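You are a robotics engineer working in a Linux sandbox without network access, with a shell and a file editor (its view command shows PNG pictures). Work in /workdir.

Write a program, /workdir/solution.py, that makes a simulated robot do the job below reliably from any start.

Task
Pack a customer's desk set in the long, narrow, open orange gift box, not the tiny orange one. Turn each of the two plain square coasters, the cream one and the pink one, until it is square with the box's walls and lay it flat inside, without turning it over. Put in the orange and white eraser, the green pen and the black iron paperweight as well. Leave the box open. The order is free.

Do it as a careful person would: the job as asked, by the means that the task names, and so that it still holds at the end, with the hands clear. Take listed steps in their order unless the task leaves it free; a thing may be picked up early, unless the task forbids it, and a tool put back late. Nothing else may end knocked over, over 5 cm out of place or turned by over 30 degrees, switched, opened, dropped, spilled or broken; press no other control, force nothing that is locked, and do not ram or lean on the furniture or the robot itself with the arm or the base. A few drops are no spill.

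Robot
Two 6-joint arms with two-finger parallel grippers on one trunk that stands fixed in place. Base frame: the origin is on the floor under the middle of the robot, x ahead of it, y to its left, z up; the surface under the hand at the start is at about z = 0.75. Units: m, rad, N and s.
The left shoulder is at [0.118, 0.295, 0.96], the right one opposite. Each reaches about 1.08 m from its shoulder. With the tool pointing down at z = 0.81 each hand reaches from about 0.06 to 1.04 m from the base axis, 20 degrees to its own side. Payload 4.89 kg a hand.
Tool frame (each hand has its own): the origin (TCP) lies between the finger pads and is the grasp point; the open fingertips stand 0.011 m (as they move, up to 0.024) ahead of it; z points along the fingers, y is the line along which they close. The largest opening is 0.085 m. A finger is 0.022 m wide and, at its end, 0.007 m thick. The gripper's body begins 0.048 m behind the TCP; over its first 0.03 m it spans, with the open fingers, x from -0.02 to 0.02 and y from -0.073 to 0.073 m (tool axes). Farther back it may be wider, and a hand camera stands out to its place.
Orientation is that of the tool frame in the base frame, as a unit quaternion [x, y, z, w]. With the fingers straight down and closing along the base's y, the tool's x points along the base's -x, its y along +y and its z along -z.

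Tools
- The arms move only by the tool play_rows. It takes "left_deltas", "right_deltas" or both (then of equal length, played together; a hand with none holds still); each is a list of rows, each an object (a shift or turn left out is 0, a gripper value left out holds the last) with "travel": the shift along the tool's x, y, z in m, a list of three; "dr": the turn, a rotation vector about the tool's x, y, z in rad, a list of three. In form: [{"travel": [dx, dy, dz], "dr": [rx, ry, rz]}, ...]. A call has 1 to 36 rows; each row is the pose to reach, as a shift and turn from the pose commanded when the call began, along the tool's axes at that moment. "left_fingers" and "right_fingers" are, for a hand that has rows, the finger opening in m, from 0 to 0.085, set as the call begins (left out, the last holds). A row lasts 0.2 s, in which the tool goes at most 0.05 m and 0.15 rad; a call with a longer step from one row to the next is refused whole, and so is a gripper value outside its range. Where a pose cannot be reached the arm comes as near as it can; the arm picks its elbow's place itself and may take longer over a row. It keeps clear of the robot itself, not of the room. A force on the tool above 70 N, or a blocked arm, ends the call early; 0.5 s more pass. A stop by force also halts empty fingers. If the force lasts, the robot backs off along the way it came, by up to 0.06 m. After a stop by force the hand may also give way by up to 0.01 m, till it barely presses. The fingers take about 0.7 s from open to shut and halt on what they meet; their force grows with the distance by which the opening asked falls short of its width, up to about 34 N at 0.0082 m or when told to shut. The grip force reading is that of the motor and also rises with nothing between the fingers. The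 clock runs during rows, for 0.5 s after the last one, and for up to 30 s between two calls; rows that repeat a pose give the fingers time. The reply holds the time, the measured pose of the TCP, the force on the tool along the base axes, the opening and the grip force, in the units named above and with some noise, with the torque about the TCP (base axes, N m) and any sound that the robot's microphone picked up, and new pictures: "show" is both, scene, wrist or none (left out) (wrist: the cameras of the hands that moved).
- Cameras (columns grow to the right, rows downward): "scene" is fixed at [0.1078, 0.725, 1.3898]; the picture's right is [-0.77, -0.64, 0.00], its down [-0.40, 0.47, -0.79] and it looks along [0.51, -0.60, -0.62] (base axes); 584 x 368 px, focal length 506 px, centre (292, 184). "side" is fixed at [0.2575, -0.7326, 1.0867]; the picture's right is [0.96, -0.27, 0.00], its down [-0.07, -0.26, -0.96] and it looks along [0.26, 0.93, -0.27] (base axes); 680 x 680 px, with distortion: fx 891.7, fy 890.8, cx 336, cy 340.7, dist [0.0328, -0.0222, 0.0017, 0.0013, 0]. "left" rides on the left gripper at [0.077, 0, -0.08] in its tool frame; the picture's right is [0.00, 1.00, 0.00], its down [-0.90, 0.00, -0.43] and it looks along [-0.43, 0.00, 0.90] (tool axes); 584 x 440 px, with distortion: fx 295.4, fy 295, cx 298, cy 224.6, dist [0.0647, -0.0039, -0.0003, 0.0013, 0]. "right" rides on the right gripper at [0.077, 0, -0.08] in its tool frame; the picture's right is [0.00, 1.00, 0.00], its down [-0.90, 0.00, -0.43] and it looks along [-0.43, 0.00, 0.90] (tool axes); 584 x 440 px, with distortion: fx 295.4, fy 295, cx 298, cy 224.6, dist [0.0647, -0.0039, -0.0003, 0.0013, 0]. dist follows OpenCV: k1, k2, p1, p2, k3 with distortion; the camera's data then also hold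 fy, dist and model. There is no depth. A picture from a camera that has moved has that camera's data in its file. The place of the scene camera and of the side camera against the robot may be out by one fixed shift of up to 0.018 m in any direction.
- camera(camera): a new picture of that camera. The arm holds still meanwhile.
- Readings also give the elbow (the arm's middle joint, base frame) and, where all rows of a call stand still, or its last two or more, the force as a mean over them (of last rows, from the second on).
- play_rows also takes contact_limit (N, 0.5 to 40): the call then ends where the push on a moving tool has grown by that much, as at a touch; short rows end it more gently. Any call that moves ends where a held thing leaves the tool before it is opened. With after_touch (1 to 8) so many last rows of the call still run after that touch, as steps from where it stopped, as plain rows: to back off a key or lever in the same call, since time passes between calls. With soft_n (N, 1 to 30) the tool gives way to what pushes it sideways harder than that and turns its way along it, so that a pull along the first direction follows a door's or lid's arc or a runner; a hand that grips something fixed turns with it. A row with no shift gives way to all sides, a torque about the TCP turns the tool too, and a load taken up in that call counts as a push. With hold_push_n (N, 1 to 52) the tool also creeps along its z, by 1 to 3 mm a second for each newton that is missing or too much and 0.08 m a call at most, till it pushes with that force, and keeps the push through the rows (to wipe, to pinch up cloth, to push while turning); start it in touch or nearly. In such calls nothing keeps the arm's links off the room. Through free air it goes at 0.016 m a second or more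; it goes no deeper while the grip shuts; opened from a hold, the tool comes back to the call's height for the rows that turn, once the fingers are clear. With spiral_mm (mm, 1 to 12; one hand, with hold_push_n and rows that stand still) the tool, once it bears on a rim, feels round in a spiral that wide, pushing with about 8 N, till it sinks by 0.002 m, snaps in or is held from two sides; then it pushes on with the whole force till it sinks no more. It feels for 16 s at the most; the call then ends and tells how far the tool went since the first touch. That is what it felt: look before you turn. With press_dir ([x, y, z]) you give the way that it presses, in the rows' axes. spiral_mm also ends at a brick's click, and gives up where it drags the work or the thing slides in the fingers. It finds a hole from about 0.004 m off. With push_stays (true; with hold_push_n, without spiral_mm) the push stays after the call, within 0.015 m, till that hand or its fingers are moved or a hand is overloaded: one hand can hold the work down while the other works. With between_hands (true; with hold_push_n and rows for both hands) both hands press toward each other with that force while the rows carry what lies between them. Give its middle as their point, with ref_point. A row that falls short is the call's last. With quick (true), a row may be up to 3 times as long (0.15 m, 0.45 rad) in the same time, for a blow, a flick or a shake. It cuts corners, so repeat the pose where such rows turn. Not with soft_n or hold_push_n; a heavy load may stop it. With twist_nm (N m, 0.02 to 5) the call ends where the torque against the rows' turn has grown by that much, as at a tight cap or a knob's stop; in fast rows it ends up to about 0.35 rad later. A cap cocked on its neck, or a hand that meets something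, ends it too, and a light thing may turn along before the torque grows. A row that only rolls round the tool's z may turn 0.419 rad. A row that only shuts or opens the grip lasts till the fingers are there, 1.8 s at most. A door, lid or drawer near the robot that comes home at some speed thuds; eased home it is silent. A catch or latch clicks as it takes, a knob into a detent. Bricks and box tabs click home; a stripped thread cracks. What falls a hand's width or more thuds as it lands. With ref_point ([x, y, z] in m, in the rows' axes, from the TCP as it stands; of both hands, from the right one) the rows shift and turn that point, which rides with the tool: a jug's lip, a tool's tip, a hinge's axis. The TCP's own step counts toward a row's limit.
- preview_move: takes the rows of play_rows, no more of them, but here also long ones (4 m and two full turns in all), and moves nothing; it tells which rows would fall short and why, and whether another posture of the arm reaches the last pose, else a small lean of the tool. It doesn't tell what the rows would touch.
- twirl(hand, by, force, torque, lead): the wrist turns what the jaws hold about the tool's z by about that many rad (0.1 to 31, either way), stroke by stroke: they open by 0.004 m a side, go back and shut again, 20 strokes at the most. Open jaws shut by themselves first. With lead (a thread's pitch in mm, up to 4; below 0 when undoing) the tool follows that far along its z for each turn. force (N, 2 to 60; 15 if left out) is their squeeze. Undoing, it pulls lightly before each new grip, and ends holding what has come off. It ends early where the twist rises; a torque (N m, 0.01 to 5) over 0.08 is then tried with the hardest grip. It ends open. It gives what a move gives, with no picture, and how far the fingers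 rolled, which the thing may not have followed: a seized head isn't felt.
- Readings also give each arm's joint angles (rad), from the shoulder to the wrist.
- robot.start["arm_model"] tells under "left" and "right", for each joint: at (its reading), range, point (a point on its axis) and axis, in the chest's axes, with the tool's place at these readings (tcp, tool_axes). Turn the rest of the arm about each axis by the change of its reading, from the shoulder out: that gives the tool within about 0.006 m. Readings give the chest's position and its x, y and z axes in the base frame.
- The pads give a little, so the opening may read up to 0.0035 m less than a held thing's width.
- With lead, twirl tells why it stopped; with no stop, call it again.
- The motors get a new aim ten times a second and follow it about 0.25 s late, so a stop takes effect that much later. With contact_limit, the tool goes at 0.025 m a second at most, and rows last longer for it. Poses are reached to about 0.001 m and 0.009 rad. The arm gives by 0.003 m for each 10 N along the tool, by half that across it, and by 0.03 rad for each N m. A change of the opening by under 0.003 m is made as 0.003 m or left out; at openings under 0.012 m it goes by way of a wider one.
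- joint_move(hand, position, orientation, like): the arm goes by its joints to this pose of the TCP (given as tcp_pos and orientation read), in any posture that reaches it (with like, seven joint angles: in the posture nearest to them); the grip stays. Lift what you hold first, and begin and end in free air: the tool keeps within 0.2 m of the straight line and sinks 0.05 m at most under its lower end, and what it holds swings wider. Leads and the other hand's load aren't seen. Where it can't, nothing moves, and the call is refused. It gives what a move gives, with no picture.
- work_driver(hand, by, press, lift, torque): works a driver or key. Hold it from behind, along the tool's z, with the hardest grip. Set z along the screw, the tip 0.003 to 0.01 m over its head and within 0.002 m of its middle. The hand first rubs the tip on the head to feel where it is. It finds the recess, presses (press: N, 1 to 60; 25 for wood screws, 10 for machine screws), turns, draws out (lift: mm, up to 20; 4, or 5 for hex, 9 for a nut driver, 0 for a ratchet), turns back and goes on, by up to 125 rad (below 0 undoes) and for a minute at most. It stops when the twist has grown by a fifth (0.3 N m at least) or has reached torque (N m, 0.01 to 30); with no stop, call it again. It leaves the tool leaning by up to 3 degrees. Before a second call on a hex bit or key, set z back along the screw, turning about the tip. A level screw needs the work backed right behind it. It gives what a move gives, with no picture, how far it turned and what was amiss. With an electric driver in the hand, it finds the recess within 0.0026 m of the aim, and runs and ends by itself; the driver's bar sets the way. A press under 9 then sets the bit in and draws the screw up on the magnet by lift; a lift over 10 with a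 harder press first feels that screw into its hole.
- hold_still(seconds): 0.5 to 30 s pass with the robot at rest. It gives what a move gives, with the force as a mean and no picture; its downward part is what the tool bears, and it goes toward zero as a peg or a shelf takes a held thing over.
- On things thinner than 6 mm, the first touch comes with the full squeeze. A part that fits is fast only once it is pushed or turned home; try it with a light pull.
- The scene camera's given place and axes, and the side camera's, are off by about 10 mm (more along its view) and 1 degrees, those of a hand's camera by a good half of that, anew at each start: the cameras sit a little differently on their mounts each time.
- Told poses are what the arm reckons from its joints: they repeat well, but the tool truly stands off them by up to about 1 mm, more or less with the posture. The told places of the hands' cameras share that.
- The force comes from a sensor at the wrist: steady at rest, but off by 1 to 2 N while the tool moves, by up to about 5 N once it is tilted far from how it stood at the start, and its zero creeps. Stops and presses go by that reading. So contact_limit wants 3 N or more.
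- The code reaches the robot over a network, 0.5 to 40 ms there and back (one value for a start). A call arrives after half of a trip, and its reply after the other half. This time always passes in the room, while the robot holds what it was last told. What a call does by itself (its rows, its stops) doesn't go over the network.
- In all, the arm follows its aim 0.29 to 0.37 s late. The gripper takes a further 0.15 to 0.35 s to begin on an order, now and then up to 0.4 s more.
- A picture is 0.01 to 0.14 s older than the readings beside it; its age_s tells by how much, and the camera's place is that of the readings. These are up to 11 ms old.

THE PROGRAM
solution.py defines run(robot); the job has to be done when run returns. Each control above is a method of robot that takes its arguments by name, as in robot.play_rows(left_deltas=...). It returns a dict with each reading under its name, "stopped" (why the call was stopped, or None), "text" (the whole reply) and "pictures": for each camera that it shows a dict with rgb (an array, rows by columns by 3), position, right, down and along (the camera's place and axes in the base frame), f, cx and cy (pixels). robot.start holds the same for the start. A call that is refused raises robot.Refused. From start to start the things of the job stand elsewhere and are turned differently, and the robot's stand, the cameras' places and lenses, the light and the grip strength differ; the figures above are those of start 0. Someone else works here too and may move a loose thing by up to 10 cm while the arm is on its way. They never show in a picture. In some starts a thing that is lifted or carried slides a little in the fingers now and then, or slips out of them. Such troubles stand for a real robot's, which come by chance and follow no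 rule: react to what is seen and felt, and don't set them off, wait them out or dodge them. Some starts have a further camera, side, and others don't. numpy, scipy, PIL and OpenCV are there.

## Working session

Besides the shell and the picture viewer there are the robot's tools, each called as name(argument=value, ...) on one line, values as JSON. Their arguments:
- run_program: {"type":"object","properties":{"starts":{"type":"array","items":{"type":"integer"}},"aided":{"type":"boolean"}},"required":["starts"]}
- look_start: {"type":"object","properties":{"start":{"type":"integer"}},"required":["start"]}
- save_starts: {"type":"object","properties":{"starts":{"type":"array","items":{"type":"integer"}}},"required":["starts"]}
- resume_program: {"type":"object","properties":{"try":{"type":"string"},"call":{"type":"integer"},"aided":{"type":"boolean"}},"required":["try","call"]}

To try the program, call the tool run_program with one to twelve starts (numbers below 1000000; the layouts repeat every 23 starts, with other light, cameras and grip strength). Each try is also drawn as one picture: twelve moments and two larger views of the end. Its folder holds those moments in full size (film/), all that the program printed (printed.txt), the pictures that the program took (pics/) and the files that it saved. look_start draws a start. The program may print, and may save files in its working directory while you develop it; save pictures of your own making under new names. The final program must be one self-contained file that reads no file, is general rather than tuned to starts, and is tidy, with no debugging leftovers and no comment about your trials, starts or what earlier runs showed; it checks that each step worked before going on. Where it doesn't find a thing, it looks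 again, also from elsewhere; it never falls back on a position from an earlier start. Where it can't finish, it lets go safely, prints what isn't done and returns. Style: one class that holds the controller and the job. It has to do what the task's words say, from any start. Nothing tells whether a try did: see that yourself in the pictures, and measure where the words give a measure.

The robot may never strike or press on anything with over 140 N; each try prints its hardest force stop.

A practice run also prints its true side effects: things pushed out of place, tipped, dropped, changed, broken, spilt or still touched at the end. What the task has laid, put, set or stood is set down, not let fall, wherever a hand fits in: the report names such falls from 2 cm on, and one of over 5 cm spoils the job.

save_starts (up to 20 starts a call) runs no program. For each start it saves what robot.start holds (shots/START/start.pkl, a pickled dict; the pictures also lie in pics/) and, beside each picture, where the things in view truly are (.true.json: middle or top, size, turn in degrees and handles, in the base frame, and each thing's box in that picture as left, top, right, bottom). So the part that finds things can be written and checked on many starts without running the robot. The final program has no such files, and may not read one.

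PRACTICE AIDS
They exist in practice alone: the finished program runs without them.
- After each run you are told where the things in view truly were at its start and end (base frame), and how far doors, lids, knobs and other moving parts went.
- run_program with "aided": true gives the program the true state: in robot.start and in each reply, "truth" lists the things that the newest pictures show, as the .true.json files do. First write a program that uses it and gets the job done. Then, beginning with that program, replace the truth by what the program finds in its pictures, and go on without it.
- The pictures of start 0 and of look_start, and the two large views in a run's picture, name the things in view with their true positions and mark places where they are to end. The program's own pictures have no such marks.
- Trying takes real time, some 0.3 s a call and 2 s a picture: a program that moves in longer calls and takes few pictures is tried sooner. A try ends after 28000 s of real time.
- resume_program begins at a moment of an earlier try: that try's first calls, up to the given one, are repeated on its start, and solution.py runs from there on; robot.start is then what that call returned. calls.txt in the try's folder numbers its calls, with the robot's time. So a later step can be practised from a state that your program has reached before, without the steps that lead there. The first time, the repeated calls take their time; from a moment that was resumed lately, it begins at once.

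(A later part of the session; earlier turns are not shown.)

View /workdir/dev/v.jpg

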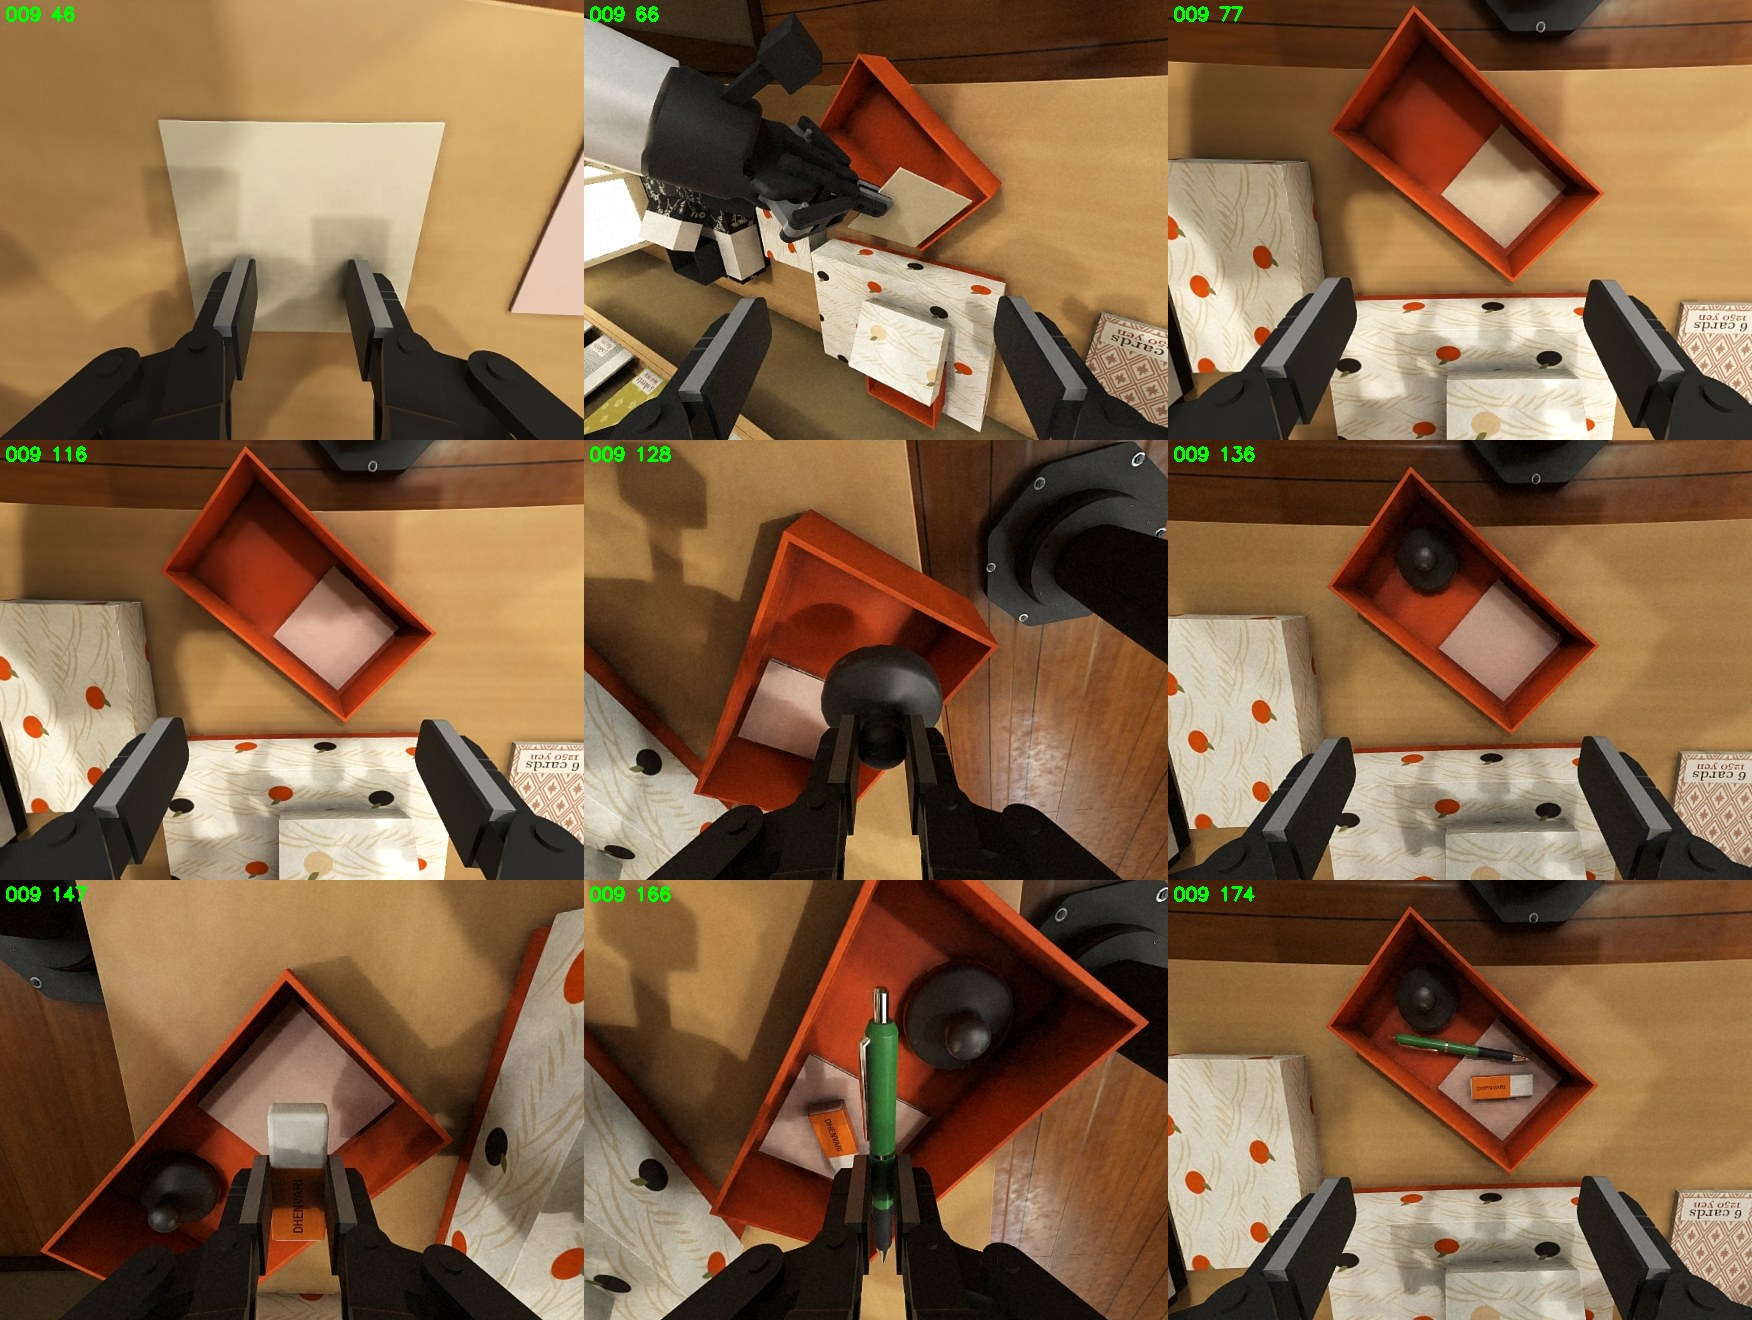

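```bash
cd /workdir; ls dev runs; cat dev/build.sh; cat dev/p1_head.py
```

```text
dev:
base.py
build.sh
cal1.py
close.py
col.py
e1.py
e2.py
e3.py
final.py
kin.py
lay.pkl
lay.py
m0.jpg
m12.jpg
m16.jpg
m20.jpg
m4.jpg
m8.jpg
mo.pkl
mont.py
p1_head.py
p2_vision.py
p3_reach.py
p4_job.py
p9_dev.py
rv.py
shelf.py
sm.py
stand.py
summ.py
t1.py
tb.py
tb2.py
tile.py
tp.py
tq.py
tr.py
tv.py
v.jpg
v2.jpg

runs:
003_start0
004_start0
005_start0
005_start12
005_start13
005_start14
008_start0
009_start0
010_start1
010_start12
010_start14
010_start2
cd /workdir; cat dev/p1_head.py dev/p2_vision.py dev/p3_reach.py dev/p4_job.py > dev/final.py
if [ "$1" = final ]; then cp dev/final.py solution.py; else cat dev/final.py dev/p9_dev.py > solution.py; fi
python3 -m py_compile solution.py
"""Packs two coasters, an eraser, a pen and a paperweight into the long orange gift box.

The coasters are wider than the jaws open.  Each is slid part way over the counter's front edge, taken by
its faces, and lowered into the box far edge first.  The other things are picked from above and set down.
All places come from the hand cameras, which are first calibrated on the printed goods on the counter.

A hand pose is (x, y, z, heading, lean, tilt): with the angles at zero the fingers point down and the camera
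faces the robot; lean swings the fingertips forward, tilt to the left.  A place is (x, y, yaw).
"""
import itertools
from types import SimpleNamespace

import cv2
import numpy as np
from scipy.optimize import least_squares
from scipy.spatial.transform import Rotation

TOP = 0.75                      # the counter's top
DEPTH = 0.49                    # from its front edge to the wall
SHELF_OUT, SHELF_UP = 0.058, 0.122      # the wall shelves: how far they stand out, and from what height
FLOOR = 0.003                   # thickness of the box's floor
WALL = 0.004                    # and of its walls
SIZE = {"box": (0.202, 0.110, 0.056), "coaster": (0.090, 0.090, 0.002), "pen": (0.142, 0.010, 0.010),
        "eraser": (0.062, 0.022, 0.012), "paperweight": (0.056, 0.056, 0.040)}
SIDE = {"left": 1, "right": -1}
UP = np.array([0.0, 0.0, 1.0])
DOWNWARD = np.diag([-1.0, 1.0, -1.0])
rad = np.radians

OPEN = 0.085
MAX_HEADING = rad(105)          # keeps the camera from swinging round toward the stock
PRESS_OPENING = 0.036           # of the fingers that slide a coaster
EDGE_DEPTH = 0.015              # how far inside the edge a coaster's middle is brought
SCOOP_PITCH = rad(45)
# The width that the fingers hold, and how high over the thing's foot they end.
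GRIP = {"paperweight": (0.02, 0.022), "eraser": (0.022, 0.003), "pen": (0.01, 0.0015)}
# Places in the box, and the height over its floor.
SPOT = {"paperweight": (-0.059, 0.013, 0.0, 0.0), "eraser": (0.048, -0.002, rad(44), 0.004),
        "pen": (-0.004, 0.0, rad(32), 0.004)}
# Room left for the boxed stock: from how far behind the edge, to how far left of the gift box, and how high.
STOCK = ((0.22, 0.18, 0.075), (0.245, 0.15, 0.145), (0.0, -0.15, 0.06), (0.15, -0.3, 0.155))
# The points on the counter that each camera is aimed at first: x, y, distance, and heading, lean, tilt in degrees.
SURVEY = {"left": ((0.62, 0.4, 0.36, 0, 0, 0), (0.68, 0.4, 0.27, 55, 15, 0), (0.68, 0.4, 0.27, -55, 0, 0),
                   (0.7, 0.3, 0.3, 0, 25, 0), (0.6, 0.4, 0.27, 0, -15, -20), (0.52, 0.25, 0.33, 0, 0, 15)),
          "right": ((0.55, -0.25, 0.36, 0, 0, 0), (0.55, 0.0, 0.36, 0, 0, 0), (0.66, 0.05, 0.28, 60, 10, 0),
                    (0.66, 0.0, 0.28, -50, 0, 0), (0.7, 0.05, 0.3, 0, 25, 0), (0.62, 0.0, 0.28, 0, -10, 20))}


# ---------------------------------------------------------------- geometry

def wrap(angle, period=2 * np.pi):
    return (angle + period / 2) % period - period / 2


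def level(yaw):
    return np.array([np.cos(yaw), np.sin(yaw), 0.0])


def spin(axis, angle):
    return cv2.Rodrigues(np.asarray(axis, float) * angle)[0]


def put(place, points):
    """Points given in a thing's own axes, for the thing at this place; the third number is left as it is."""
    return np.asarray(points) @ spin(UP, place[2]).T + [place[0], place[1], 0.0]


def own(place, points):
    """The reverse of put."""
    return (np.asarray(points) - [place[0], place[1], 0.0]) @ spin(UP, place[2])


def within(frame, place):
    """A place given in the axes of another one."""
    return put(frame, place) + [0.0, 0.0, frame[2]]


def apart(a, b):
    return np.hypot(a[0] - b[0], a[1] - b[1])


def axes(pose):
    return spin(UP, pose[3]) @ spin((0, -1, 0), pose[4]) @ spin((1, 0, 0), pose[5]) @ DOWNWARD


def pose_of(position, tool_axes):
    turn = tool_axes @ DOWNWARD
    return np.array([*position, np.arctan2(turn[1, 0], turn[0, 0]), np.arcsin(turn[2, 0]), np.arctan2(*turn[2, 1:])])


def in_tool(pose, points):
    """Points given in the tool's axes, for the hand at this pose."""
    return np.asarray(points) @ axes(pose).T + pose[:3]


def shifted(pose, shift):
    return np.concatenate([pose[:3] + shift, pose[3:]])


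def aimed(point, distance, heading=0.0, lean=0.0, tilt=0.0):
    """The hand pose that points at a point from this distance."""
    pose = np.array([*point, heading, lean, tilt])
    return shifted(pose, -distance * axes(pose)[:, 2])


def cuboid(length, width, height):
    return np.array(list(itertools.product((-length / 2, length / 2), (-width / 2, width / 2), (0.0, height))))


def between(start, goal, step, turn):
    """Poses from start (left out) to goal, no more than step and turn apart."""
    change = goal - start
    count = int(np.ceil(max(np.linalg.norm(change[:3]) / step, np.abs(change[3:]).sum() / turn, 1)))
    return [start + change * (k + 1) / count for k in range(count)]


def fingertip(opening):
    """How far the fingertips stand ahead of the TCP; they swing on a link as they open."""
    return np.sqrt(0.0575 ** 2 - (opening / 2 - 0.0055) ** 2) - 0.033
```

```bash
cd /workdir; cat dev/p2_vision.py
```

```text
# ---------------------------------------------------------------- cameras

def make_view(picture, pose, opening):
    """A hand camera's picture with its colour maps; the camera's place is as told until remount corrects it."""
    smooth = cv2.GaussianBlur(picture["rgb"].astype(np.float32), (0, 0), 0.7)
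    log = np.log(smooth + 8)
    lens = np.array([[picture["f"], 0, picture["cx"]], [0, picture.get("fy", picture["f"]), picture["cy"]], [0, 0, 1]])
    told = Rotation.from_matrix(np.column_stack([picture["right"], picture["down"], picture["along"]])).as_matrix()
    view = SimpleNamespace(rgb=picture["rgb"], lens=lens, dist=np.array(picture.get("dist", np.zeros(5)), float),
                           told=(np.array(picture["position"]), told), pose=pose, opening=opening,
                           red=log[..., 0] - log[..., 1], warm=log[..., 0] - log[..., 2], light=log[..., :2].max(2),
                           glow=(smooth[..., 0] - 1.4 * smooth[..., 1]) / 200)
    return remount(view, np.zeros(6))


def remount(view, mount):
    """Corrects a view by the camera's shift and turn on its mount, and marks what the fingers hide."""
    view.eye = view.told[0] + view.told[1] @ mount[:3]
    view.axes = view.told[1] @ Rotation.from_rotvec(mount[3:]).as_matrix()
    view.clear = np.ones(view.rgb.shape[:2], np.float32)
    half, tip = view.opening / 2, fingertip(view.opening)
    pad = ((-0.014, 0.014), (half - 0.003, half + 0.014), (tip - 0.042, tip + 0.003))
    links = ((-0.023, 0.023), (half - 0.003, half + 0.04), (-0.055, tip - 0.036))
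    palm = ((-0.023, 0.023), (0.0, 0.07), (-0.058, -0.036))
    for part, side in itertools.product((pad, links, palm), (1, -1)):
        corners = in_tool(view.pose, np.array(list(itertools.product(*part))) * [1, side, 1])
        cv2.fillConvexPoly(view.clear, cv2.convexHull(project(view, corners).astype(np.int32)), 0)
    return view


def project(view, points):
    seen = (points - view.eye) @ view.axes
    x, y = (seen[..., k] / np.maximum(seen[..., 2], 1e-3) for k in (0, 1))
    r2 = np.minimum(x * x + y * y, 3.0)
    k1, k2, p1, p2, k3 = view.dist
    gain = 1 + r2 * (k1 + r2 * (k2 + r2 * k3))
    bent = np.stack([x * gain + 2 * p1 * x * y + p2 * (r2 + 2 * x * x),
                     y * gain + 2 * p2 * x * y + p1 * (r2 + 2 * y * y)], -1)
    return bent * view.lens[[0, 1], [0, 1]] + view.lens[:2, 2]


def sample(image, pixels):
    return cv2.remap(image, pixels.astype(np.float32), None, cv2.INTER_LINEAR, borderMode=cv2.BORDER_CONSTANT)


def grid(area, z, cell):
    """Points on a level plane; area is (x from, x to, y from, y to), x grows by column and y by row."""
    x, y = np.meshgrid(np.arange(area[0], area[1], cell), np.arange(area[2], area[3], cell))
    return np.dstack([x, y, np.full_like(x, z)])


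def around(place, reach):
    return place[0] - reach, place[0] + reach, place[1] - reach, place[1] + reach


def ramp(value, low, high):
    return np.clip((value - low) / (high - low), 0, 1)


def calibrate(views, area):
    """The shift and turn of a camera on its mount under which the views agree, and how many matches back it."""
    sift = cv2.SIFT_create(contrastThreshold=0.02, enable_precise_upscale=True)
    height, cell, mount = TOP + 0.005, 0.001, np.zeros(6)
    plane = grid(area, height, cell)

    def features(view):
        pixels = project(remount(view, mount), plane)
        grey = sample(view.rgb, pixels)[..., 1:].mean(2).astype(np.uint8)
        usable = cv2.erode((sample(view.clear, pixels) > 0.99).astype(np.uint8), np.ones((15, 15)))
        keys = {key.pt: key for key in sift.detect(grey, usable) if key.size < 25}
        keys = sorted(keys.values(), key=lambda key: -key.response)[:1200]
        if len(keys) < 10:
            return None
        for key in keys:
            key.angle = 0
        keys, looks = sift.compute(grey, keys)
        points = plane[0, 0] + np.array([[*key.pt, 0] for key in keys]) * cell
        return SimpleNamespace(told=view.told, points=points, looks=looks, rays=(points - view.eye) @ view.axes)

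    def matched(a, b, gate):
        unlike = (a.looks ** 2).sum(1)[:, None] + (b.looks ** 2).sum(1) - 2 * a.looks @ b.looks.T
        unlike[np.linalg.norm(a.points[:, None] - b.points, axis=2) > gate] = 600 ** 2
        best, rows = np.argsort(unlike, 1)[:, :2], np.arange(len(unlike))
        first, second = unlike[rows, best[:, 0]], unlike[rows, best[:, 1]]
        good = (first < 0.5 * second) & (first < 250 ** 2) & (unlike.argmin(0)[best[:, 0]] == rows)
        return (a.told, a.rays[good]), (b.told, b.rays[best[good, 0]])

    def misses(guess, pairs):
        """By how much the two rays of each match pass each other, in half millimetres."""
        turn, result = Rotation.from_rotvec(guess[3:]).as_matrix(), [guess[:3] / 0.01, guess[3:] / 0.02]
        for pair in pairs:
            eyes = [told[0] + told[1] @ guess[:3] for told, _ in pair]
            rays = [rays @ (told[1] @ turn).T for told, rays in pair]
            across = np.cross(*rays)
            result.append(across @ (eyes[0] - eyes[1]) / np.linalg.norm(across, axis=1) / 0.0005)
        return np.concatenate(result)

    for gate in (0.04, 0.012):
        found = [item for item in map(features, views) if item]
        pairs = [matched(a, b, gate) for a, b in itertools.combinations(found, 2)]
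        for softness in (6, 1):
            mount = least_squares(misses, mount, loss="cauchy", f_scale=softness, x_scale=0.01, args=(pairs,)).x
    return mount, int((np.abs(misses(mount, pairs)) < 2).sum())


# ---------------------------------------------------------------- finding things

def front_edge(views):
    """The counter's front edge as (x at y = 0, slope), from views taken above the counter; None if not seen."""
    points = []
    for view in views:
        plane = grid((0.3, view.eye[0] - 0.005, view.eye[1] - 0.25, view.eye[1] + 0.25), TOP, 0.001)[::5]
        if plane.shape[1] < 30:
            continue
        pixels = project(view, plane)
        green = np.log(sample(view.rgb, pixels)[..., 1] + 8.0)
        seen = cv2.erode(sample(view.clear, pixels), np.ones((1, 15))) > 0.99
        rise = cv2.filter2D(green, -1, np.array([[-1, -1, -1, 0, 1, 1, 1]]) / 3) * seen
        for row, column in enumerate(rise.argmax(1)):
            if rise[row, column] > 0.25:
                points.append(plane[row, column, :2])
    if len(points) < 40:
        return None
    x, y = np.array(points).T
    lines = [(x0, slope) for x0 in np.arange(0.3, 0.7, 0.001) for slope in np.arange(-0.15, 0.151, 0.005)]
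    x0, slope = max(lines, key=lambda line: (np.abs(x - line[0] - line[1] * y) < 0.002).sum())
    near = np.abs(x - x0 - slope * y) < 0.003
    return np.polyfit(y[near], x[near], 1)[::-1] if near.sum() >= 40 and np.ptp(y[near]) > 0.25 else None


def wood(view, edge):
    """The counter's warmth of colour and its lightness in this view."""
    pixels = project(view, grid((edge + 0.02, edge + 0.4, view.eye[1] - 0.35, view.eye[1] + 0.35), TOP, 0.006))
    red, warm, light = (sample(image, pixels) for image in (view.red, view.warm, view.light))
    plain = (sample(view.clear, pixels) > 0.99) & (red > -0.02) & (red < 0.5) & (warm > 0.4) & (warm < 1.2)
    return (np.median(warm[plain]), np.median(light[plain])) if plain.sum() > 30 else (0.75, 5.2)


def colour_maps(view, edge):
    """For each pixel, from 0 to 1, how well it fits each colour of the things."""
    warm, light = wood(view, edge)
    blue = view.light - view.warm
    return {"pale": ramp(-view.warm, -warm - 0.5, 0.0) * (warm + 0.5),
            "white": ramp(warm - view.warm, 0.15, 0.3) * ramp(view.light, light - 1.0, light - 0.7),
            "orange": ramp(view.warm - warm, 0.4, 0.75) * ramp(-view.red, -1.1, -0.9),
            "scarlet": ramp(view.red, 0.45, 0.8),
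            "green": ramp(-view.red, 0.1, 0.3),
            "dark": ramp(light - view.light, 0.5, 0.9) * ramp(-view.red, -0.6, -0.4),
            "busy": ramp(np.abs(cv2.GaussianBlur(blue, (0, 0), 1) - cv2.GaussianBlur(blue, (0, 0), 2.5)), 0.015, 0.06),
            "clear": view.clear}


def patch(along, across, round_=False):
    """Points that cover a rectangle, or the disc within it, in a thing's own axes."""
    points = grid((along[0], along[1] + 1e-6, across[0], across[1] + 1e-6), 0.0, 0.001).reshape(-1, 3)
    return points[np.linalg.norm(points, axis=1) <= along[1]] if round_ else points


def frame(length, width, gap, band):
    """The four strips outside a rectangle, or inside it for a gap and band below zero."""
    ends, sides = (sorted([half + gap, half + gap + band]) for half in (length / 2, width / 2))
    end, side = patch(ends, (-0.4 * width, 0.4 * width)), patch((-0.42 * length, 0.42 * length), sides)
    return [end, side, -end, -side]


def coaster_score(mean):
    """A plain square that is paler than what lies round it; one side may touch something as pale."""
    inner, outer, face = frame(0.09, 0.09, -0.002, -0.003), frame(0.09, 0.09, 0.002, 0.003), patch(*[(-0.04, 0.04)] * 2)
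    sides = np.sort([ramp(mean("pale", a) - mean("pale", b), 0.02, 0.3) for a, b in zip(inner, outer)], axis=0)
    sides = 0.15 * sides[0] + 0.65 * sides[1] + 0.1 * (sides[2] + sides[3])
    return sides * ramp(-mean("busy", face), -0.25, -0.08) * ramp(mean("clear", face), 0.85, 0.95)


def box_score(mean):
    """A scarlet rim of the box's size with no more scarlet outside."""
    inner, outer = frame(0.202, 0.11, -0.002, -0.006), frame(0.202, 0.11, 0.006, 0.012)
    return np.mean([mean("scarlet", a) - 0.7 * mean("scarlet", b) for a, b in zip(inner, outer)], axis=0)


def pen_score(mean):
    """A thin green barrel with a black grip in line with it."""
    line, flank = (-0.002, 0.002), patch((-0.06, 0.05), (0.009, 0.013))
    barrel, grip = mean("green", patch((-0.06, 0.02), line)), mean("dark", patch((0.022, 0.053), line))
    flanks = np.vstack([flank, flank * [1, -1, 1]])
    return np.sqrt(np.maximum(barrel * grip, 0)) - mean("green", flanks) - 0.5 * mean("dark", flanks)


def eraser_score(mean):
    """An orange sleeve with a white end."""
    width, beside = (-0.009, 0.009), np.vstack(frame(0.062, 0.022, 0.007, 0.004))
    sleeve, end = mean("orange", patch((-0.028, 0.007), width)), mean("white", patch((0.011, 0.029), width))
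    return np.sqrt(np.maximum(sleeve * end, 0)) - 0.6 * mean("orange", beside) - 0.4 * mean("white", beside)


def paperweight_score(mean):
    """A black disc."""
    ring = patch(*[(-0.041, 0.041)] * 2, round_=True)
    disc, ring = ring[np.linalg.norm(ring, axis=1) < 0.027], ring[np.linalg.norm(ring, axis=1) > 0.034]
    return mean("dark", disc) - mean("dark", ring) - 2 * (1 - mean("clear", disc))


# For each thing: its score, the height at which to look, its period in yaw, the yaw step and the cell size.
SEARCH = {"coaster": (coaster_score, 0.002, np.pi / 2, rad(5), 0.002),
          "box": (box_score, 0.056, np.pi, rad(6), 0.004),
          "pen": (pen_score, 0.005, 2 * np.pi, rad(4), 0.002),
          "eraser": (eraser_score, 0.009, 2 * np.pi, rad(10), 0.002),
          "paperweight": (paperweight_score, 0.009, 2 * np.pi, 2 * np.pi, 0.002)}


def candidates(view, maps, name, area, base, count):
    """The best places for a thing that stands at the height base, each with its score."""
    score, height, period, step, cell = SEARCH[name]
    plane = grid(area, base + height, cell)
    pixels = project(view, plane)
    clear = sample(view.clear, pixels)
    flat = {key: sample(image, pixels) * clear for key, image in maps.items()}
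    yaws = np.arange(0, period - 1e-6, step)

    def mean(key, points, yaw):
        cells = np.rint(put((0, 0, yaw), points)[:, :2] / cell).astype(int)
        reach = np.abs(cells).max()
        kernel = np.zeros((2 * reach + 1,) * 2, np.float32)
        np.add.at(kernel, (cells[:, 1] + reach, cells[:, 0] + reach), 1 / len(cells))
        return cv2.filter2D(flat[key], -1, kernel, borderType=cv2.BORDER_CONSTANT)

    scores = np.array([score(lambda key, points: mean(key, points, yaw)) for yaw in yaws])
    best, result = scores.max(0), []
    for _ in range(count):
        row, column = np.unravel_index(best.argmax(), best.shape)
        if best[row, column] < 0.4:
            break
        result.append((np.array([*plane[row, column, :2], yaws[scores[:, row, column].argmax()]]), best[row, column]))
        best[np.linalg.norm(plane - plane[row, column], axis=2) < 0.04] = 0
    return result


def fit_outline(view, image, body, place, to_base, reaches, contrast):
    """Moves a convex body until its outline lies where the image drops; gives the place and the share that fits.

    to_base(place, points) takes points of the body to the base frame; reaches are the distances to search by turns.
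    """
    place, swell, share = np.array(place, float), 0.0, 0.0
    for reach in reaches:
        corners = (to_base(place, body) - view.eye) @ view.axes
        ring = body[cv2.convexHull((corners[:, :2] / corners[:, 2:]).astype(np.float32), returnPoints=False)[:, 0]]
        points, ahead = [], []
        for a, b in zip(ring, np.roll(ring, -1, axis=0)):
            count = int(np.linalg.norm(b - a) / 0.003)
            points += [a + (b - a) * (k + 0.5) / count for k in range(count)]
            ahead += [(b - a) / np.linalg.norm(b - a) * 1e-4] * count
        points = np.array(points)
        pixels = project(view, to_base(place, points))
        outward = (project(view, to_base(place, points + ahead)) - pixels) @ [[0, -1], [1, 0]]
        outward /= np.linalg.norm(outward, axis=1, keepdims=True)
        span = max(3.0, reach * view.lens[0, 0] / corners[:, 2].mean())
        offsets = np.arange(-span - 1.5, span + 1.6, 0.25)
        probes = pixels[:, None] + offsets[:, None] * outward[:, None]
        profile = sample(image, probes)
        drop, offsets = profile[:, :-12] - profile[:, 12:], offsets[6:-6]
        peak = (drop * np.exp(-0.5 * (offsets / span) ** 2)).argmax(1)
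        strength = drop[np.arange(len(drop)), peak]
        weight = np.maximum(drop - 0.6 * strength[:, None], 0) * (np.abs(offsets - offsets[peak, None]) < 3) + 1e-9
        found = (weight * offsets).sum(1) / weight.sum(1)
        usable = (strength > contrast) & (sample(view.clear, probes).min(1) > 0.99)
        scale = np.array([0.001, 0.001, 0.02])
        slopes = [((project(view, to_base(place + nudge, points)) - pixels) * outward).sum(1) for nudge in np.diag(scale)]
        slopes, change = np.column_stack([*slopes, np.ones(len(points))]), np.array([0, 0, 0, swell])
        for tolerance in np.geomspace(span, 0.6, 8):
            trust = usable / (1 + ((found - slopes @ change) / tolerance) ** 2) ** 2
            damping = np.diag([0.02, 0.02, 0.02, 0.1 * len(points)])
            change = np.linalg.solve(slopes.T * trust @ slopes + damping, slopes.T * trust @ found)
        place, swell = place + change[:3] * scale, change[3]
        share = np.mean(usable & (np.abs(found - slopes @ change) < 1.3))
    return place, share


def settle(view, maps, name, place, base):
    """A thing's exact place by its outline, and the share of the outline that was seen."""
    rim = np.array([0.028 * level(a) + z * UP for a in np.arange(0, 2 * np.pi, np.pi / 10) for z in (0.001, 0.012)])
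    image, body, contrast = {"coaster": (-view.warm, cuboid(*SIZE["coaster"]), 0.06),
                             "box": (view.glow, cuboid(*SIZE["box"]), 0.08),
                             "pen": (np.maximum(maps["green"], maps["dark"]), cuboid(0.116, 0.007, 0.008) - [0.004, 0, 0], 0.3),
                             "eraser": (np.maximum(maps["orange"], maps["white"]), cuboid(*SIZE["eraser"]), 0.3),
                             "paperweight": (maps["dark"], rim, 0.3)}[name]
    reaches = (0.02, 0.01, 0.005, 0.003) if name == "box" else (0.006, 0.004, 0.003)
    return fit_outline(view, image, body, place, lambda at, points: put(at, points) + base * UP, reaches, contrast)


def find(view, edge, name, area, base=TOP):
    """The things of this name within the area, best first, as (place, quality from 0 to 1)."""
    maps, result = colour_maps(view, edge), []
    for place, score in candidates(view, maps, name, area, base, 4):
        place, share = settle(view, maps, name, place, base)
        if share > 0.5 and all(np.linalg.norm(place[:2] - other[:2]) > 0.02 for other, _ in result):
            result.append((place, score * share))
    return sorted(result, key=lambda item: -item[1])



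def free_room(view, edge, front, area, leave_out=None):
    """A function that tells how far points on the counter are from anything that lies there, or how deep in it."""
    cell, maps = 0.002, colour_maps(view, edge)
    plane = grid(area, TOP + 0.003, cell)
    pixels = project(view, plane)
    taken = np.max([sample(maps[key], pixels) for key in ("white", "orange", "scarlet", "green", "dark")], 0) > 0.5
    taken = (taken | (sample(view.clear, pixels) < 0.99)) & (own(front, plane)[..., 0] > 0.004)
    if leave_out is not None:
        taken &= np.abs(own(leave_out, plane)[..., :2]).max(2) > 0.049
    taken = cv2.morphologyEx(taken.astype(np.uint8), cv2.MORPH_CLOSE, np.ones((5, 5)))
    taken = cv2.morphologyEx(taken, cv2.MORPH_OPEN, np.ones((3, 3)))
    room = (cv2.distanceTransform(1 - taken, cv2.DIST_L2, 5) - cv2.distanceTransform(taken, cv2.DIST_L2, 5)) * cell
    return lambda points: sample(room, (points[..., :2] - plane[0, 0, :2]) / cell)
```

```bash
cd /workdir; cat dev/p3_reach.py; cat dev/p9_dev.py
```

```text
# ---------------------------------------------------------------- reach and clearance

def arm_balls(hand, pose):
    """Balls (x, y, z, radius) that cover the arm's links, elbow up; None if it can't take the pose with ease."""
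    mirror, base = np.array([1, -SIDE[hand], 1]), np.array([0.06, -0.42, 0.96])
    tool_x, _, tool_z = axes(pose).T * mirror
    wrist = pose[:3] * mirror - 0.242 * tool_z - base
    pan = np.arctan2(wrist[1], wrist[0]) - np.arcsin(min(0.134 / np.hypot(*wrist[:2]), 1))
    out, across = level(pan), level(pan + np.pi / 2)
    if abs(tool_z @ across) > 0.96:
        return None
    link = np.cross(tool_z, across) / np.linalg.norm(np.cross(tool_z, across))
    knuckle = wrist - 0.1 * link
    ahead, up = knuckle @ out, knuckle[2]
    bend = np.arccos(np.clip((ahead ** 2 + up ** 2 - 0.425 ** 2 - 0.392 ** 2) / (2 * 0.425 * 0.392), -1, 1))
    shoulder = np.arctan2(ahead, up) - np.arctan2(0.392 * np.sin(bend), 0.425 + 0.392 * np.cos(bend))
    nod = wrap(shoulder + bend - np.arctan2(link @ out, link[2]) + np.pi / 2 - 1.8)
    roll = np.arctan2(tool_x @ np.cross(link, tool_z), -tool_x @ link)
    if not (0.4 < bend < 2.75 and abs(nod) < 2.8 and abs(roll) < 2.9):
        return None
    elbow = 0.425 * (np.sin(shoulder) * out + np.cos(shoulder) * UP)
    links = ((elbow, knuckle - 0.127 * across, 9), (knuckle - 0.147 * across, knuckle, 4), (knuckle, wrist, 3),
             (wrist - 0.02 * tool_z, wrist + 0.1 * tool_z, 4))
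    centres = (np.vstack([np.linspace(*ends) for ends in links]) + base) * mirror
    return np.column_stack([centres, np.full(len(centres), 0.045)])


def hand_balls(pose, opening):
    """Balls that cover the gripper and its camera."""
    half, tip = opening / 2, fingertip(opening)
    finger = ((0.007, half + 0.004, tip - 0.004, 0.004), (0.007, half + 0.005, tip - 0.012, 0.005),
              (0.007, half + 0.006, tip - 0.021, 0.006), (0.007, half + 0.011, tip - 0.031, 0.007),
              (0.013, half + 0.0075, tip - 0.0445, 0.007), (0.007, half + 0.018, tip - 0.041, 0.007),
              (0.007, half + 0.0257, tip - 0.051, 0.007), (0.007, half / 2 + 0.042, -0.052, 0.009),
              (0.007, 0.057 + 0.06 * opening, -0.063 - 0.28 * opening, 0.009))
    balls = np.array([(x * a, y * b, z, radius) for x, y, z, radius in finger for a in (1, -1) for b in (1, -1)]
                     + [(0, 0, -0.088, 0.04), (0, 0, -0.125, 0.042), (0.055, 0, -0.1, 0.02)]
                     + [(x, y, z, 0.02) for x, z in ((0.082, -0.092), (-0.042, -0.095), (-0.042, -0.118))
                        for y in (0.012, -0.012)])
    return np.column_stack([in_tool(pose, balls[:, :3]), balls[:, 3]])


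def block(place, along, across, height):
    """An upright block, by its ranges in a place's own axes."""
    return place, *np.array([along, across, height]).T


def box_walls(box):
    length, width, height = SIZE["box"][0] / 2, SIZE["box"][1] / 2, (TOP, TOP + SIZE["box"][2])
    return ([block(box, sorted((s * length, s * (length - WALL))), (-width, width), height) for s in (1, -1)]
            + [block(box, (-length, length), sorted((s * width, s * (width - WALL))), height) for s in (1, -1)])


def thing_blocks(name, place, base):
    length, width, height = SIZE[name]
    if name == "paperweight":
        return [block(place, (-0.01, 0.01), (-0.01, 0.01), (base, base + height))] + [
            block((*place[:2], yaw), (-0.027, 0.027), (-0.011, 0.011), (base, base + 0.016)) for yaw in rad([0, 45, 90, 135])]
    return [block(place, (-length / 2, length / 2), (-width / 2, width / 2), (base, base + height))]


def clearance(balls, blocks):
    least = 1.0
    for place, low, high in blocks:
        points = own(place, balls[:, :3])
        out = np.maximum(low - points, points - high)
        least = min(least, (np.linalg.norm(np.maximum(out, 0), axis=1) + np.minimum(out.max(1), 0) - balls[:, 3]).min())
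    return least


# ---------------------------------------------------------------- ways to hold things

def hand_over(place, height, opening, lean):
    """The hand pose over a place at which the lowest corner of the leaning fingers is at this height."""
    return aimed((*place[:2], height + 0.011 * abs(np.sin(lean)) + 0.005 * np.cos(lean)), fingertip(opening) - 0.005, place[2], lean)


def grips(name, place):
    """Hand poses that hold a solid thing across its width, or the paperweight by its knob."""
    width, lowest = GRIP[name]
    headings = rad(np.arange(-90, 91, 30)) if name == "paperweight" else wrap(place[2], np.pi) + rad([0, 180, -180])
    leans = rad([0, 10, 20, 30, 35] if name == "paperweight" else [0, 10, -10, 20, -20])
    return [hand_over((*place[:2], heading), TOP + lowest, width, lean)
            for heading in headings for lean in leans if abs(heading) < MAX_HEADING]


def backed(pose, distance):
    return aimed(pose[:3], distance, *pose[3:])


def carried(pose, place, goal):
    """The hand pose that takes what it holds from one place to another."""
    return np.array([*put(goal, own(place, pose[:3])), wrap(pose[3] + goal[2] - place[2]), *pose[4:]])


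def under_coaster(far, yaw, slope, pitch, depth, opening):
    """The hand pose whose lower finger reaches by depth under the near edge of a coaster that rises from far."""
    near = far + SIZE["coaster"][0] * (np.sin(slope) * UP - np.cos(slope) * level(yaw))
    pose = np.array([*near, yaw - np.pi / 2, 0.0, np.pi / 2 - pitch])
    return shifted(pose, axes(pose) @ [0.0, opening / 2, depth - fingertip(opening)])


import pickle, sys, traceback
np.set_printoptions(precision=4, suppress=True, linewidth=200)
LOG = open("log.txt", "w")
TN = {"box": ["small persimmon gift box"], "coaster": ["cream pulp coaster", "pink pulp coaster"], "pen": ["pen"], "eraser": ["eraser"], "paperweight": ["iron paperweight"]}
def log(*a): print(*a, file=LOG, flush=True)
class Spy:
    def __init__(s, r): s.r = r; s.start = r.start; s.Refused = r.Refused; s.n = 0; s.T = {}; s.now = {}
    def __getattr__(s, name):
        def call(**k):
            s.n += 1
            out = getattr(s.r, name)(**k)
            if name == "camera":
                t = out.get("truth") or []
                t = t.get("things", t) if isinstance(t, dict) else t
                s.now = {x["name"]: {"yaw": 0, "tilt": 0, **x} for x in t if "centre" in x}; s.T.update(s.now)
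                log("  #%d camera" % s.n, k["camera"], *["%s%s y%d t%d" % (n.split()[0 if "coaster" in n else -1], s.now[n]["centre"], s.now[n]["yaw"], s.now[n]["tilt"]) for v in TN.values() for n in v if n in s.now and s.seen.get(n) != (s.now[n]["centre"], s.now[n]["yaw"], s.now[n]["tilt"])])
                s.seen.update({n: (t["centre"], t["yaw"], t["tilt"]) for n, t in s.now.items()})
            else:
                h = "left" if "left_deltas" in k else "right"
                p = pose_of(out[h + "_tcp_pos"], Rotation.from_quat(out[h + "_orientation"]).as_matrix())
                log("  #%d %s %s %s t%.0f" % (s.n, sys._getframe(2).f_code.co_name + "<" + sys._getframe(3).f_code.co_name, h[0], len(k.get(h + "_deltas", [])), out["t"]), {a: b for a, b in k.items() if "deltas" not in a} or "", p[:3], np.degrees(p[3:]).round(0), "F", out[h + "_ft_force"], "w", out[h + "_width"], "g", out[h + "_grip_force"], str(out["stopped"] or "").replace("the force on the tool changed by as much as was asked", "TOUCH")[:400], [l for l in out["text"].split("\n") if "sound" in l or "hear" in l] or "")
            return out
        return call
Spy.seen = {}
VIEWS = []
def run(robot):
    spy = Spy(robot); P = Packer(spy); g = globals()
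    def traced(name):
        f = getattr(P, name)
        def w(*a, **k):
            log(">", name, *[x for x in a if isinstance(x, (str, int, float, np.ndarray))])
            try: r = f(*a, **k)
            except Exception as e: log("!!", name, repr(e)); raise
            if name == "picture": VIEWS.append(dict(n=spy.n, hand=a[0], pose=r.pose, opening=r.opening, told=r.told, lens=r.lens, dist=r.dist, truth=spy.now, other=P.pose("left" if a[0] == "right" else "right"), box=P.box))
            elif r is not None: log("<", name, str(r).replace("\n", " ")[:420])
            if name == "watch_coaster": log("   inhand", P.load.place, "box", P.box)
            return r
        setattr(P, name, w)
    for n in ("pack_coaster pack_solid set_aside draw_forward pick set_down slide scoop watch_coaster lower_coaster search plan_slide let_go picture look_in_box square_up").split():
        if hasattr(P, n): traced(n)
    f0, s0, c0 = find, settle, calibrate
    def find2(view, edge, name, area, base=TOP):
        r = f0(view, edge, name, area, base)
        def e(p):
            t = min((spy.now[n] for n in TN[name] if n in spy.now), key=lambda t: apart(p, t["centre"]), default=None)
            return "" if t is None else "err(%.1f %.1f %.1f)" % (*(1000 * (p[:2] - t["centre"][:2])), wrap(np.degrees(p[2]) - t["yaw"], {"coaster": 90, "paperweight": 1e-3}.get(name, 180)))
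        log("   find", name, *["%s q%.2f %s" % (p, q, e(p)) for p, q in r]); return r
    def cal2(*a):
        r = c0(*a); log("   calibrate", r); return r
    g.update(find=find2, calibrate=cal2)
    try: P.run()
    except Exception: log(traceback.format_exc()); print(traceback.format_exc()[-600:])
    pickle.dump((VIEWS, P.mounts, P.front), open("views.pkl", "wb"))
```

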